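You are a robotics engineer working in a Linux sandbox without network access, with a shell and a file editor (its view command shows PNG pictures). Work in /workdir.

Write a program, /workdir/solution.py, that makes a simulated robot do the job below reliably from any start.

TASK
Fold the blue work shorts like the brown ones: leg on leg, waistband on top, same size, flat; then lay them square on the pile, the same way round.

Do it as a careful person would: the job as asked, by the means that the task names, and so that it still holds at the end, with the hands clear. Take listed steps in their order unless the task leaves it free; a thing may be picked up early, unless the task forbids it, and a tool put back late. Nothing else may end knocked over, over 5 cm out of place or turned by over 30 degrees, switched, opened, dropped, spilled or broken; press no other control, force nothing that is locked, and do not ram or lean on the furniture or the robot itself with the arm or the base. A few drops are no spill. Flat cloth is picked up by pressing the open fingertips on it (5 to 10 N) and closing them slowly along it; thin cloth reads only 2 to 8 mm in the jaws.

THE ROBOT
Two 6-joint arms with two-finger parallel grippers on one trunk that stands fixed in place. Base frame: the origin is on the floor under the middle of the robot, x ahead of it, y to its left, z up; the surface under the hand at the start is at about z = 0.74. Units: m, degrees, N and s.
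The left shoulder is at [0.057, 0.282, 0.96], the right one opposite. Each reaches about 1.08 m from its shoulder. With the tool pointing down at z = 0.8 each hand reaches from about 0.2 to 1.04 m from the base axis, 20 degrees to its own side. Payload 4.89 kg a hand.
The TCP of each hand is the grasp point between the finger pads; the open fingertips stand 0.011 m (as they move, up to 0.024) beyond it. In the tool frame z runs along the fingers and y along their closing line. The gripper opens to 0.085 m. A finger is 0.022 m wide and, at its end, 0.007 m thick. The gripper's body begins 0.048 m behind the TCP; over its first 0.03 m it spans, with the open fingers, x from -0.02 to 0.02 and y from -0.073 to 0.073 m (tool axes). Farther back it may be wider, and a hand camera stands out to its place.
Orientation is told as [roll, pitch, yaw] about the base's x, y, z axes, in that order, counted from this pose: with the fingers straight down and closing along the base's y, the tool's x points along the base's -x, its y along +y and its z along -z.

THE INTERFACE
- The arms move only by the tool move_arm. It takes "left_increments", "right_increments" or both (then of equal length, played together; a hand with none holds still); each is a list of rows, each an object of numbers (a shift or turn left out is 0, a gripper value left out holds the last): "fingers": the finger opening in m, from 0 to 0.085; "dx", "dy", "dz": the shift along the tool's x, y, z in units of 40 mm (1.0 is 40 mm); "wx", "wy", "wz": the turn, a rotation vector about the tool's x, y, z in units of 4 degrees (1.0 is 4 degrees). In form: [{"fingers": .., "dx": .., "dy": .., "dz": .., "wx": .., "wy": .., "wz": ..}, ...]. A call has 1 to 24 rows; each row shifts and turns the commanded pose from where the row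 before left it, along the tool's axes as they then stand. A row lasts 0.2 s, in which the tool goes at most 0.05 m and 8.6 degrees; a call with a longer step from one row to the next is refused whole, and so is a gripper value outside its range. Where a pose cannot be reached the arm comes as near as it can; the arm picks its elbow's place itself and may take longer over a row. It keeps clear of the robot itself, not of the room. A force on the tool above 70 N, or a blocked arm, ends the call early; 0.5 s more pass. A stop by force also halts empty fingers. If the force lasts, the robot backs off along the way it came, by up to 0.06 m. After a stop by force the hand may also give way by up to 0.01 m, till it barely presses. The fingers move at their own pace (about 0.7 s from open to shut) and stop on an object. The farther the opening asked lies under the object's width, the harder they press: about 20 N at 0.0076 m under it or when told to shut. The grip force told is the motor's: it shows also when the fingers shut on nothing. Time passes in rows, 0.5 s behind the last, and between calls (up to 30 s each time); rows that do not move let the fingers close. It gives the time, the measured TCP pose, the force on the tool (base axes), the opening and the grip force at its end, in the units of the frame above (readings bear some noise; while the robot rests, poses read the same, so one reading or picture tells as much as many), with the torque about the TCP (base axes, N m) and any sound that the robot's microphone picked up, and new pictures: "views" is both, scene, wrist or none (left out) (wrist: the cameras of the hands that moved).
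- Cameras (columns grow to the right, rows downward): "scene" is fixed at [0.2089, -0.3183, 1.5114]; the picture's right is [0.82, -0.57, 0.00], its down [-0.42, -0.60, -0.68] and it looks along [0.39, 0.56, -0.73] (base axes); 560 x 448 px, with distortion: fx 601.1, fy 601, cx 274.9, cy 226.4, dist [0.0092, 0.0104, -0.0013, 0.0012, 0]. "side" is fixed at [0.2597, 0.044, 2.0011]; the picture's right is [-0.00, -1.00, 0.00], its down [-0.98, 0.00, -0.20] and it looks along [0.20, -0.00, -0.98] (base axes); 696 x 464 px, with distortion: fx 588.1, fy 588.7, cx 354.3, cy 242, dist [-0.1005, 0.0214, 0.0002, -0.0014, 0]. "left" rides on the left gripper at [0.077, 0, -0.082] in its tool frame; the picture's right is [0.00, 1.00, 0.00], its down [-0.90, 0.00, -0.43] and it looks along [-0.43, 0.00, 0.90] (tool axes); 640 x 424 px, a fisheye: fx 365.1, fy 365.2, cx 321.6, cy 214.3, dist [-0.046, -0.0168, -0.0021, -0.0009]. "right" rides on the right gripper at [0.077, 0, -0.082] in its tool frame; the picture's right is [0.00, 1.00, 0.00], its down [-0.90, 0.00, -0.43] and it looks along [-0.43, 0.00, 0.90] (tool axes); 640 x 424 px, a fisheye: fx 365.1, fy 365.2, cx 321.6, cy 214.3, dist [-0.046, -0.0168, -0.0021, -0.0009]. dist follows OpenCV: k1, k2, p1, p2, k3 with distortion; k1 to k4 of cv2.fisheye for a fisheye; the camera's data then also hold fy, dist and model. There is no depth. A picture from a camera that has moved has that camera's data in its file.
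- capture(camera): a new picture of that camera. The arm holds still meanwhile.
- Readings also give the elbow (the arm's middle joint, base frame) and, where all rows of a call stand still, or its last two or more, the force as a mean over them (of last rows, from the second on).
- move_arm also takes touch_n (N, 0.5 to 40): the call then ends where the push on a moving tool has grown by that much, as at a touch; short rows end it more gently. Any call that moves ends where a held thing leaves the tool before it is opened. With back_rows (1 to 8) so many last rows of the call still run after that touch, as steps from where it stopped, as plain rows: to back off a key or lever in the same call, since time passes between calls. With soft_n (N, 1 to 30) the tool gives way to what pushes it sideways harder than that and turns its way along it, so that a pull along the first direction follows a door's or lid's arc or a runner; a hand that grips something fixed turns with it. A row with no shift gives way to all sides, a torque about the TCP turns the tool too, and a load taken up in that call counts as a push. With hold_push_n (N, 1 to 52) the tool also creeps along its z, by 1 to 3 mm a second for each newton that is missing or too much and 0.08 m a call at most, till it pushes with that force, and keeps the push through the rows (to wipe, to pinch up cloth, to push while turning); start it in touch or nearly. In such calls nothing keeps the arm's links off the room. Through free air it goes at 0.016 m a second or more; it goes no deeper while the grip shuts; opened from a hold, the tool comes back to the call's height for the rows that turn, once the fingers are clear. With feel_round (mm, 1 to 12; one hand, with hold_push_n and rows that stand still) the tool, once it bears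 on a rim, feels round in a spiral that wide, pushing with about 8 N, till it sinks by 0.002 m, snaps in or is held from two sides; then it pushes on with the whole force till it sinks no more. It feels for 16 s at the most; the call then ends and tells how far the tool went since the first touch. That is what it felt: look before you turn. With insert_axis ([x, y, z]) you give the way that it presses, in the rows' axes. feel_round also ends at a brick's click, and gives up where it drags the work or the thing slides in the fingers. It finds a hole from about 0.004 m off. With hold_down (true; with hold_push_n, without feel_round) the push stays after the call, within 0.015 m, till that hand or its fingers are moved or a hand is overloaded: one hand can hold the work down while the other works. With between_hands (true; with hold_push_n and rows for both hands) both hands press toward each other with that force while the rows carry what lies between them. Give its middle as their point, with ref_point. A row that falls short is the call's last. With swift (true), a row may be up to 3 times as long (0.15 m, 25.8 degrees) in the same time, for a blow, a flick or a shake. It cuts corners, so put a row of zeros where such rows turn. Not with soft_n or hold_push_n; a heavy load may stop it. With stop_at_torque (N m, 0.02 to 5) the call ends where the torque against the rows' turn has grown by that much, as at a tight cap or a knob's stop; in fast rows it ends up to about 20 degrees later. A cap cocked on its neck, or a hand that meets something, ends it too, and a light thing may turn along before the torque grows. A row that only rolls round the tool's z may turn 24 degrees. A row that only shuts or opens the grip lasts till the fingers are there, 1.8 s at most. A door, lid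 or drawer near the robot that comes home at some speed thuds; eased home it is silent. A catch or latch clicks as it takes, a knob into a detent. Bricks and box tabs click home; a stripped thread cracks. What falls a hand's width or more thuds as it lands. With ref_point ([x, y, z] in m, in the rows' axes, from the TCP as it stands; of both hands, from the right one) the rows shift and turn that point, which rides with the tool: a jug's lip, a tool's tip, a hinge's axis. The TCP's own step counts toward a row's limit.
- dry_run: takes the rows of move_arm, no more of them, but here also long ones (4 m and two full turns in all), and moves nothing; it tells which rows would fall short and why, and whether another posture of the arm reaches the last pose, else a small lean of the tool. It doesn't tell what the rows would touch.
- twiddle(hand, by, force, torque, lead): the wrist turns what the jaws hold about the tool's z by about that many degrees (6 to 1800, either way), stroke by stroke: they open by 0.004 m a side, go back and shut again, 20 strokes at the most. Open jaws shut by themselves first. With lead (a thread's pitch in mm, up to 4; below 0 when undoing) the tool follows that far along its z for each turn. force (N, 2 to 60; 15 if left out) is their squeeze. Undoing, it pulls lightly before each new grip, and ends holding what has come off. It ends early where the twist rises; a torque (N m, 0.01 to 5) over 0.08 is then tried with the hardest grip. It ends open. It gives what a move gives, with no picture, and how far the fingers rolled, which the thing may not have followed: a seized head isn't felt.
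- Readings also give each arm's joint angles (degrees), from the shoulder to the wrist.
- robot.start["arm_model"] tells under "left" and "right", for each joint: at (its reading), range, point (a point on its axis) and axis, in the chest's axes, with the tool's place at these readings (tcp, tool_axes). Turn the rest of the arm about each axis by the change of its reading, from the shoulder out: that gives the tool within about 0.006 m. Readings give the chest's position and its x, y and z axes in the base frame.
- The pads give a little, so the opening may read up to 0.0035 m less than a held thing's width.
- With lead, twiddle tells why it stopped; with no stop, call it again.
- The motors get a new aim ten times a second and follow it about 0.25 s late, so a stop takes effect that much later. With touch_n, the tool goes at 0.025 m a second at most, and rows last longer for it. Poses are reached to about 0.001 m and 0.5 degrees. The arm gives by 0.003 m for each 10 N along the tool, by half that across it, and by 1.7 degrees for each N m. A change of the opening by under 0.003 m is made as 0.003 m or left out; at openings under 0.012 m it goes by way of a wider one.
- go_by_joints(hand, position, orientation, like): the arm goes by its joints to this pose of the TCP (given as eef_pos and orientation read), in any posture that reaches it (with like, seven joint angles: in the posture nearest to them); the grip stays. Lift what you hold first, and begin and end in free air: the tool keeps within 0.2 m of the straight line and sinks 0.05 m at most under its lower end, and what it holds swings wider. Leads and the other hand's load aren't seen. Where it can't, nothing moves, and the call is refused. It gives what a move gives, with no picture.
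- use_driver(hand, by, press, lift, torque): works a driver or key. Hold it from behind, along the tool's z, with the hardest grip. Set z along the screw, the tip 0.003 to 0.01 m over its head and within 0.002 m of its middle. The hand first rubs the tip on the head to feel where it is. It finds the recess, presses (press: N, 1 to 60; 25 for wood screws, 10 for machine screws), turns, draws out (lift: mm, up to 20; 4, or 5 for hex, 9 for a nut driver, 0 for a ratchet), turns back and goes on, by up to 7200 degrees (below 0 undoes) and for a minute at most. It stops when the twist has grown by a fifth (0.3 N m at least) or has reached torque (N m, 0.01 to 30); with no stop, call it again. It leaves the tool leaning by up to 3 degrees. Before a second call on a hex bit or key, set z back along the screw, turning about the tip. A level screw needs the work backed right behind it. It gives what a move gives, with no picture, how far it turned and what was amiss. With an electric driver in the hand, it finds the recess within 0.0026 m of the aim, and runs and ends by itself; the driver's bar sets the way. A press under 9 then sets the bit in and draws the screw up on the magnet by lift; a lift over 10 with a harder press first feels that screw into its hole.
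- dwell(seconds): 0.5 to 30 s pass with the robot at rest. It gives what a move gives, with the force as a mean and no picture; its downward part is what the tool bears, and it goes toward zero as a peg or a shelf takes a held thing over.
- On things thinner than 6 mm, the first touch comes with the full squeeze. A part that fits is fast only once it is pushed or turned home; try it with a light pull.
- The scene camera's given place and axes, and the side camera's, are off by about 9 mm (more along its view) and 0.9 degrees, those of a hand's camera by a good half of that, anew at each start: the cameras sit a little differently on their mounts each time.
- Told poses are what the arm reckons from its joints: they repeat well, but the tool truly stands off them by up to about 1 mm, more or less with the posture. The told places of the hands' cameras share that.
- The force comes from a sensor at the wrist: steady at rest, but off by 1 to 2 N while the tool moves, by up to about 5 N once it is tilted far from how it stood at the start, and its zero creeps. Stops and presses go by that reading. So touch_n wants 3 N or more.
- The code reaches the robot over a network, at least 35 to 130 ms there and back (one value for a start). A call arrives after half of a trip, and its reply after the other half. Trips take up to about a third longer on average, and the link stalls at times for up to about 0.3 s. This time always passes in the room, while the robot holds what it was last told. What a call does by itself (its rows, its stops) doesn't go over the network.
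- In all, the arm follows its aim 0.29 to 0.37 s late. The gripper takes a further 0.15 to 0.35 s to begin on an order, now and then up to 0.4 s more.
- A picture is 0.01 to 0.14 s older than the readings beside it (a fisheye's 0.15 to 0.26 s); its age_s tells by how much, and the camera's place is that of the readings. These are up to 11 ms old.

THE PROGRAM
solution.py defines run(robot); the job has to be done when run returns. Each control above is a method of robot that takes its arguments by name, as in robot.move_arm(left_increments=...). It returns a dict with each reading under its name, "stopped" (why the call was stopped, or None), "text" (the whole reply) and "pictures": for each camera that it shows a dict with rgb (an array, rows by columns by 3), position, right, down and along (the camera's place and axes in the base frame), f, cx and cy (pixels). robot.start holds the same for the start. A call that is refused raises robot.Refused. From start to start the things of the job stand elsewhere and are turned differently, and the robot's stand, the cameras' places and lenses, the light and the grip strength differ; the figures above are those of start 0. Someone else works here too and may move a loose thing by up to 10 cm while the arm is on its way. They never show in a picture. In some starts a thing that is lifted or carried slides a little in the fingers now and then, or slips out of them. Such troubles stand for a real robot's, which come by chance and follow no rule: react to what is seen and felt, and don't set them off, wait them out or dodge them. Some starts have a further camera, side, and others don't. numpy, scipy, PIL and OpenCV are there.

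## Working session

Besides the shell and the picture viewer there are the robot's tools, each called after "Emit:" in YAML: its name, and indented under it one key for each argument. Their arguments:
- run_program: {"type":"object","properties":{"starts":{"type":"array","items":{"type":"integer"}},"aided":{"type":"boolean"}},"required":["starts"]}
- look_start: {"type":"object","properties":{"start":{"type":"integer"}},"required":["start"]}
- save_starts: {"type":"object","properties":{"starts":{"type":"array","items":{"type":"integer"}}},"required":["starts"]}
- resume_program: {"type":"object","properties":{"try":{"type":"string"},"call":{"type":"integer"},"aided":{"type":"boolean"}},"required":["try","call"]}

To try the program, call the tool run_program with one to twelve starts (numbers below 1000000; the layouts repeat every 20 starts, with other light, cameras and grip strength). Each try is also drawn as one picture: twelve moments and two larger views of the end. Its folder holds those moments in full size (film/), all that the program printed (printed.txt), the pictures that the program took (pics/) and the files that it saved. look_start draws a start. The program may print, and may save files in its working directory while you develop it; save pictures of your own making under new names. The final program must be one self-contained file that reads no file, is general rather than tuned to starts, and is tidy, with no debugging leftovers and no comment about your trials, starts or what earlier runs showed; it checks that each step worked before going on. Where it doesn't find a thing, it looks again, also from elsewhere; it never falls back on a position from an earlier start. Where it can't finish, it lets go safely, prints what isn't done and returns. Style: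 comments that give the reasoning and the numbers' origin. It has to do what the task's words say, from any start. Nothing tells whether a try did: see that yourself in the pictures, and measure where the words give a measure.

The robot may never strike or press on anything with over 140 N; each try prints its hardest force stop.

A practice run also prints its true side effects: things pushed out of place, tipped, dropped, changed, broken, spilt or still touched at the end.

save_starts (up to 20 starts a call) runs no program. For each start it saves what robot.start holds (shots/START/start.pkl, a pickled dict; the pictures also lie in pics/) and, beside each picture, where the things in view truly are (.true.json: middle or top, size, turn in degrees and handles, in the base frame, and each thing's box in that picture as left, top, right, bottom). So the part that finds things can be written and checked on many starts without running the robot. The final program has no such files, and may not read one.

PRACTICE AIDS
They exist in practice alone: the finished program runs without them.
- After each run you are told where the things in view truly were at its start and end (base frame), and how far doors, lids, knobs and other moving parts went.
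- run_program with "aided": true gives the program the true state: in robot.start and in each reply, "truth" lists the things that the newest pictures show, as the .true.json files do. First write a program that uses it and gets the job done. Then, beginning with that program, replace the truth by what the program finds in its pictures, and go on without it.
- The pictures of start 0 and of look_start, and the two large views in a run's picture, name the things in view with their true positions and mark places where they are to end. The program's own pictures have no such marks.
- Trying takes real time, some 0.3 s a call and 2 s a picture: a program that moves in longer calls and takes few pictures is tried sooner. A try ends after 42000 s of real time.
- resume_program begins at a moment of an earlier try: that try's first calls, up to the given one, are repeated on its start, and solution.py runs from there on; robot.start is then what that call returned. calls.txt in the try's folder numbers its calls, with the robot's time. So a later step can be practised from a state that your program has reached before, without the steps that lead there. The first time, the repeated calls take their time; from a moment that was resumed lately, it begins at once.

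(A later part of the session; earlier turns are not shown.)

View /tmp/t.png

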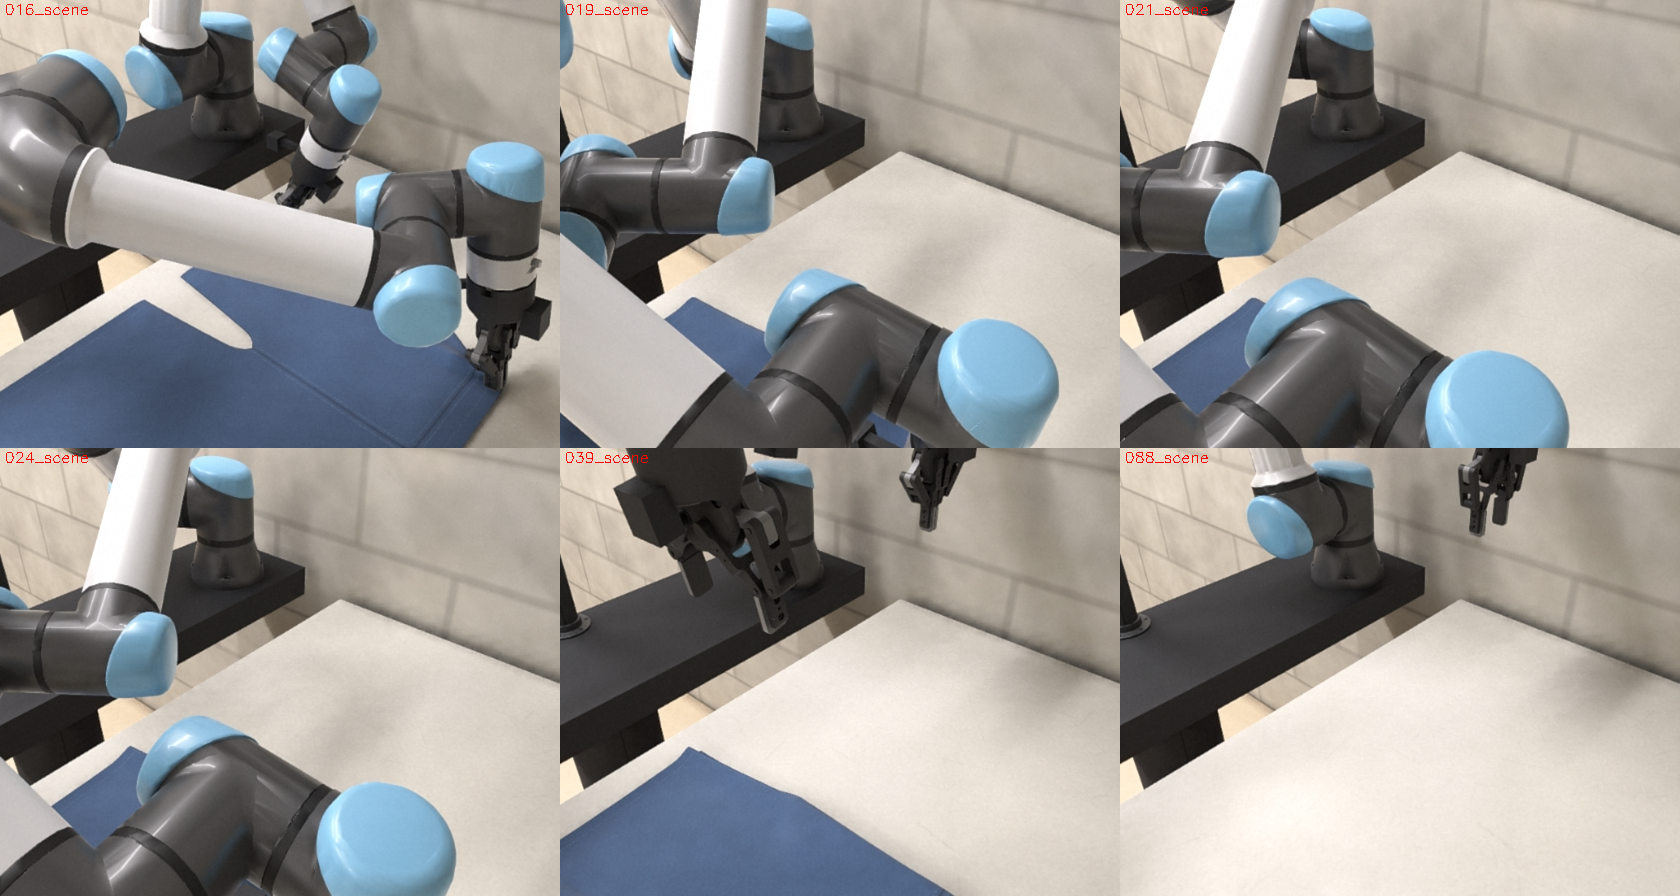

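```bash
cd /workdir; python3 - <<'E'
import json,glob,numpy as np
np.set_printoptions(precision=3,suppress=True,linewidth=220)
for d in sorted(glob.glob('runs/008_start*'))+sorted(glob.glob('runs/009_start*')):
    L=[json.loads(l) for l in open(glob.glob(d+'/**/log.jsonl',recursive=True)[0])]
    s=d[5:].ljust(12)
    for l in L:
        if l['tag'] in('pinched2','lifted','laid','pinched3','trouble'):
            s+=f" {l['tag'][:3]+l['tag'][-1]} {l['left']['gap']*1000:.1f}/{l['right']['gap']*1000:.1f}"
        for k in('half','packet','laid'):
            if k in l and l['tag']!='pressed': o=l[k]; s+=f" [{o['L']:.3f}x{o['W']:.3f} {o['yaw']:.0f}]"
        if l['tag']=='done':
            b=l['brown']; b=[t for t in b if t['centre'][2]>.76] or [t for m in L for t in m.get('brown',[]) if t['centre'][2]>.76]
            t=b[-1]; a=np.radians(t['yaw']+90); R=np.array([[np.cos(a),-np.sin(a)],[np.sin(a),np.cos(a)]])
            c=(np.array(l['blue']['corners'])[:,:2]-t['centre'][:2])@R
            s+=f" | u {c[:,0].min()+.139:+.3f} {c[:,0].max()-.139:+.3f} v {c[:,1].min()+.1585:+.3f} {c[:,1].max()-.1585:+.3f} top {l['blue']['top_z']}"
    print(s)
L=[json.loads(l) for l in open('runs/008_start13/log.jsonl')]
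print([l for l in L if l['tag']=='done'][0]['blue'])
E
cat runs/008_start13/printed.txt | head; tail -5 runs/008_start13/calls.txt
```

```text
008_start0   [0.485x0.323 0] pin2 12.7/11.5 lifd 7.7/10.8 laid 7.7/10.8 [0.274x0.302 0] pin3 8.4/10.3 lifd 7.2/9.6 laid 7.2/9.1 [0.268x0.300 6] | u +0.008 -0.010 v +0.013 -0.006 top 0.805
008_start1   [0.484x0.309 1] pin2 9.1/8.0 lifd 7.7/7.2 laid 7.7/7.2 lifd 7.7/7.2 laid 7.7/7.2 [0.275x0.301 20] | u +0.004 -0.010 v +0.004 -0.003 top 0.81
008_start10  [0.483x0.313 0] pin2 10.8/9.9 lifd 10.4/9.7 laid 10.4/9.7 lifd 10.4/9.7 laid 9.9/9.7 [0.275x0.303 -6] | u +0.006 -0.009 v +0.012 -0.004 top 0.809
008_start11  [0.484x0.308 0] pin2 10.9/10.9 lifd 8.4/10.1 laid 8.4/9.5 [0.279x0.296 -8] | u -0.007 -0.015 v +0.012 -0.007 top 0.807
008_start12  [0.496x0.290 0] pin2 10.1/9.0 lifd 9.4/8.6 laid 9.4/8.2 [0.283x0.290 0] pin3 7.4/10.9 lifd 6.2/10.1 laid 6.2/10.1 [0.279x0.287 20] | u +0.010 +0.013 v +0.029 -0.019 top 0.811
008_start13  [0.492x0.310 0] pin2 11.2/9.6 lifd 8.3/8.3 laid 8.3/8.3 [0.283x0.304 0] pin3 4.3/5.9 lifd 4.0/5.0 laid 3.6/3.6 [0.286x0.309 -7] | u +0.015 +0.003 v -0.001 -0.011 top 0.806
008_start14  [0.488x0.308 0] pin2 12.3/11.5 lifd 9.1/11.2 laid 8.4/10.5 [0.280x0.286 20] | u -0.008 -0.005 v +0.018 -0.009 top 0.806
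008_start17  [0.478x0.305 0] pin2 10.0/10.5 lifd 9.5/9.5 laid 9.5/9.5 [0.283x0.297 -26] | u -0.001 -0.007 v +0.011 -0.009 top 0.813
008_start18  [0.496x0.286 0] pin2 10.1/10.4 lifd 9.7/7.9 laid 9.7/7.9 lifd 9.7/7.9 laid 9.7/7.6 [0.272x0.283 -6] | u -0.003 -0.011 v +0.030 -0.015 top 0.812
008_start3   troe 85.3/38.4
008_start7   [0.476x0.312 0] pin2 9.6/10.9 lifd 8.3/8.9 laid 7.6/8.3 [0.270x0.297 10] | u +0.006 -0.014 v +0.022 -0.001 top 0.82
008_start9   [0.478x0.310 0] pin2 10.9/7.5 lifd 10.4/7.3 laid 10.4/7.3 [0.272x0.304 0] pin3 11.2/8.8 lifd 10.9/8.3 laid 10.4/8.1 [0.271x0.302 6] | u +0.020 +0.007 v +0.009 -0.004 top 0.807
009_start0   [0.508x0.306 1] pin2 7.7/11.3 lifd 7.2/8.4 laid 7.2/8.4 [0.286x0.289 8] pin3 4.8/11.5 lifd 4.3/10.3 laid 4.3/10.3 [0.281x0.293 -3] | u +0.002 +0.003 v +0.033 -0.017 top 0.811
009_start1   [0.508x0.306 9] pin2 9.1/13.1 lifd 7.7/8.3 laid 7.7/8.3 [0.286x0.288 10] pin3 5.1/8.8 lifd 2.9/8.0 laid 1.9/6.7 [0.278x0.419 10] | u -0.002 +0.029 v +0.046 +0.120 top 0.826
009_start10  [0.495x0.284 7] pin2 9.2/11.2 lifd 8.0/9.7 laid 8.0/9.7 [0.277x0.286 1] pin3 9.2/8.0 lifd 8.0/7.1 laid 8.0/6.9 [0.274x0.285 -3] | u +0.011 -0.020 v +0.036 -0.006 top 0.812
009_start11  [0.472x0.297 2] pin2 11.2/10.1 lifd 10.1/8.8 laid 10.1/8.8 [0.278x0.289 2] pin3 8.8/6.6 lifd 5.9/5.6 laid 6.3/5.6 [0.277x0.287 -9] | u +0.004 +0.004 v +0.028 -0.014 top 0.812
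009_start12  [0.477x0.296 2] pin2 11.7/8.2 lifd 11.3/4.7 laid 11.3/4.7 [0.283x0.291 1] pin3 9.4/6.2 lifd 7.4/5.5 laid 7.0/4.7 [0.290x0.307 20] | u +0.011 +0.004 v +0.018 +0.015 top 0.82
009_start13  [0.456x0.311 4] pin2 9.6/8.9 lifd 8.3/7.9 laid 8.3/7.9 [0.287x0.318 1] pin3 9.2/9.9 lifd 8.3/9.2 laid 7.6/7.9 [0.294x0.321 -6] | u -0.005 -0.007 v +0.000 -0.006 top 0.803
009_start14  [0.519x0.310 10] pin2 10.1/12.3 lifd 8.0/11.9 laid 8.0/11.9 [0.283x0.307 2] pin3 6.3/7.3 lifd 4.9/5.6 laid 4.6/5.6 [0.277x0.311 18] | u +0.012 +0.004 v +0.021 -0.033 top 0.813
009_start17  [0.478x0.282 5] pin2 10.0/8.5 lifd 8.5/8.0 laid 8.5/8.0 [0.285x0.278 2] pin3 8.5/7.3 lifd 7.3/6.5 laid 6.5/5.3 [0.295x0.278 -25] | u -0.003 +0.013 v +0.058 +0.000 top 0.812
009_start18  [0.494x0.319 -7] pin2 7.6/6.8 lifd 7.2/4.3 laid 7.2/4.3 [0.286x0.352 10] troe 0.0/5.0
009_start3   [0.489x0.291 6] pin2 8.4/8.0 lifd 7.6/6.3 laid 7.6/6.3 [0.284x0.297 2] pin3 8.4/6.3 lifd 6.1/4.4 laid 6.1/4.4 [0.281x0.309 -9] | u +0.003 +0.009 v -0.009 -0.005 top 0.81
009_start7   [0.487x0.296 3] pin2 11.2/9.2 lifd 10.9/8.3 laid 10.6/7.9 [0.275x0.283 -0] pin3 7.9/9.6 lifd 7.6/8.9 laid 6.9/7.9 [0.271x0.284 9] | u +0.003 +0.002 v +0.024 -0.006 top 0.808
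009_start9   [0.503x0.316 1] pin2 6.0/9.1 lifd 5.2/7.5 laid 5.2/7.3 [0.288x0.287 10] pin3 3.9/7.5 lifd 3.1/6.5 laid 3.1/6.8 [0.284x0.283 6] | u +0.001 +0.005 v +0.028 -0.008 top 0.813
{'name': 'blue work shorts', 'centre': [0.5, -0.486, 0.781], 'corners': [[0.37, -0.618, 0.778], [0.551, -0.669, 0.777], [0.668, -0.374, 0.784], [0.404, -0.352, 0.784]], 'top_z': 0.806, 'own_corners': [[0.551, -0.669, 0.777], [0.535, -0.669, 0.781], [0.643, -0.556, 0.802], [0.649, -0.555, 0.777]], 'lies_open': 0.31, 'neck': [0.669, -0.377, 0.792]}
70 136.2 s move_arm
71 138.5 s move_arm
72 140.5 s move_arm
73 140.9 s capture
74 141.0 s capture
```

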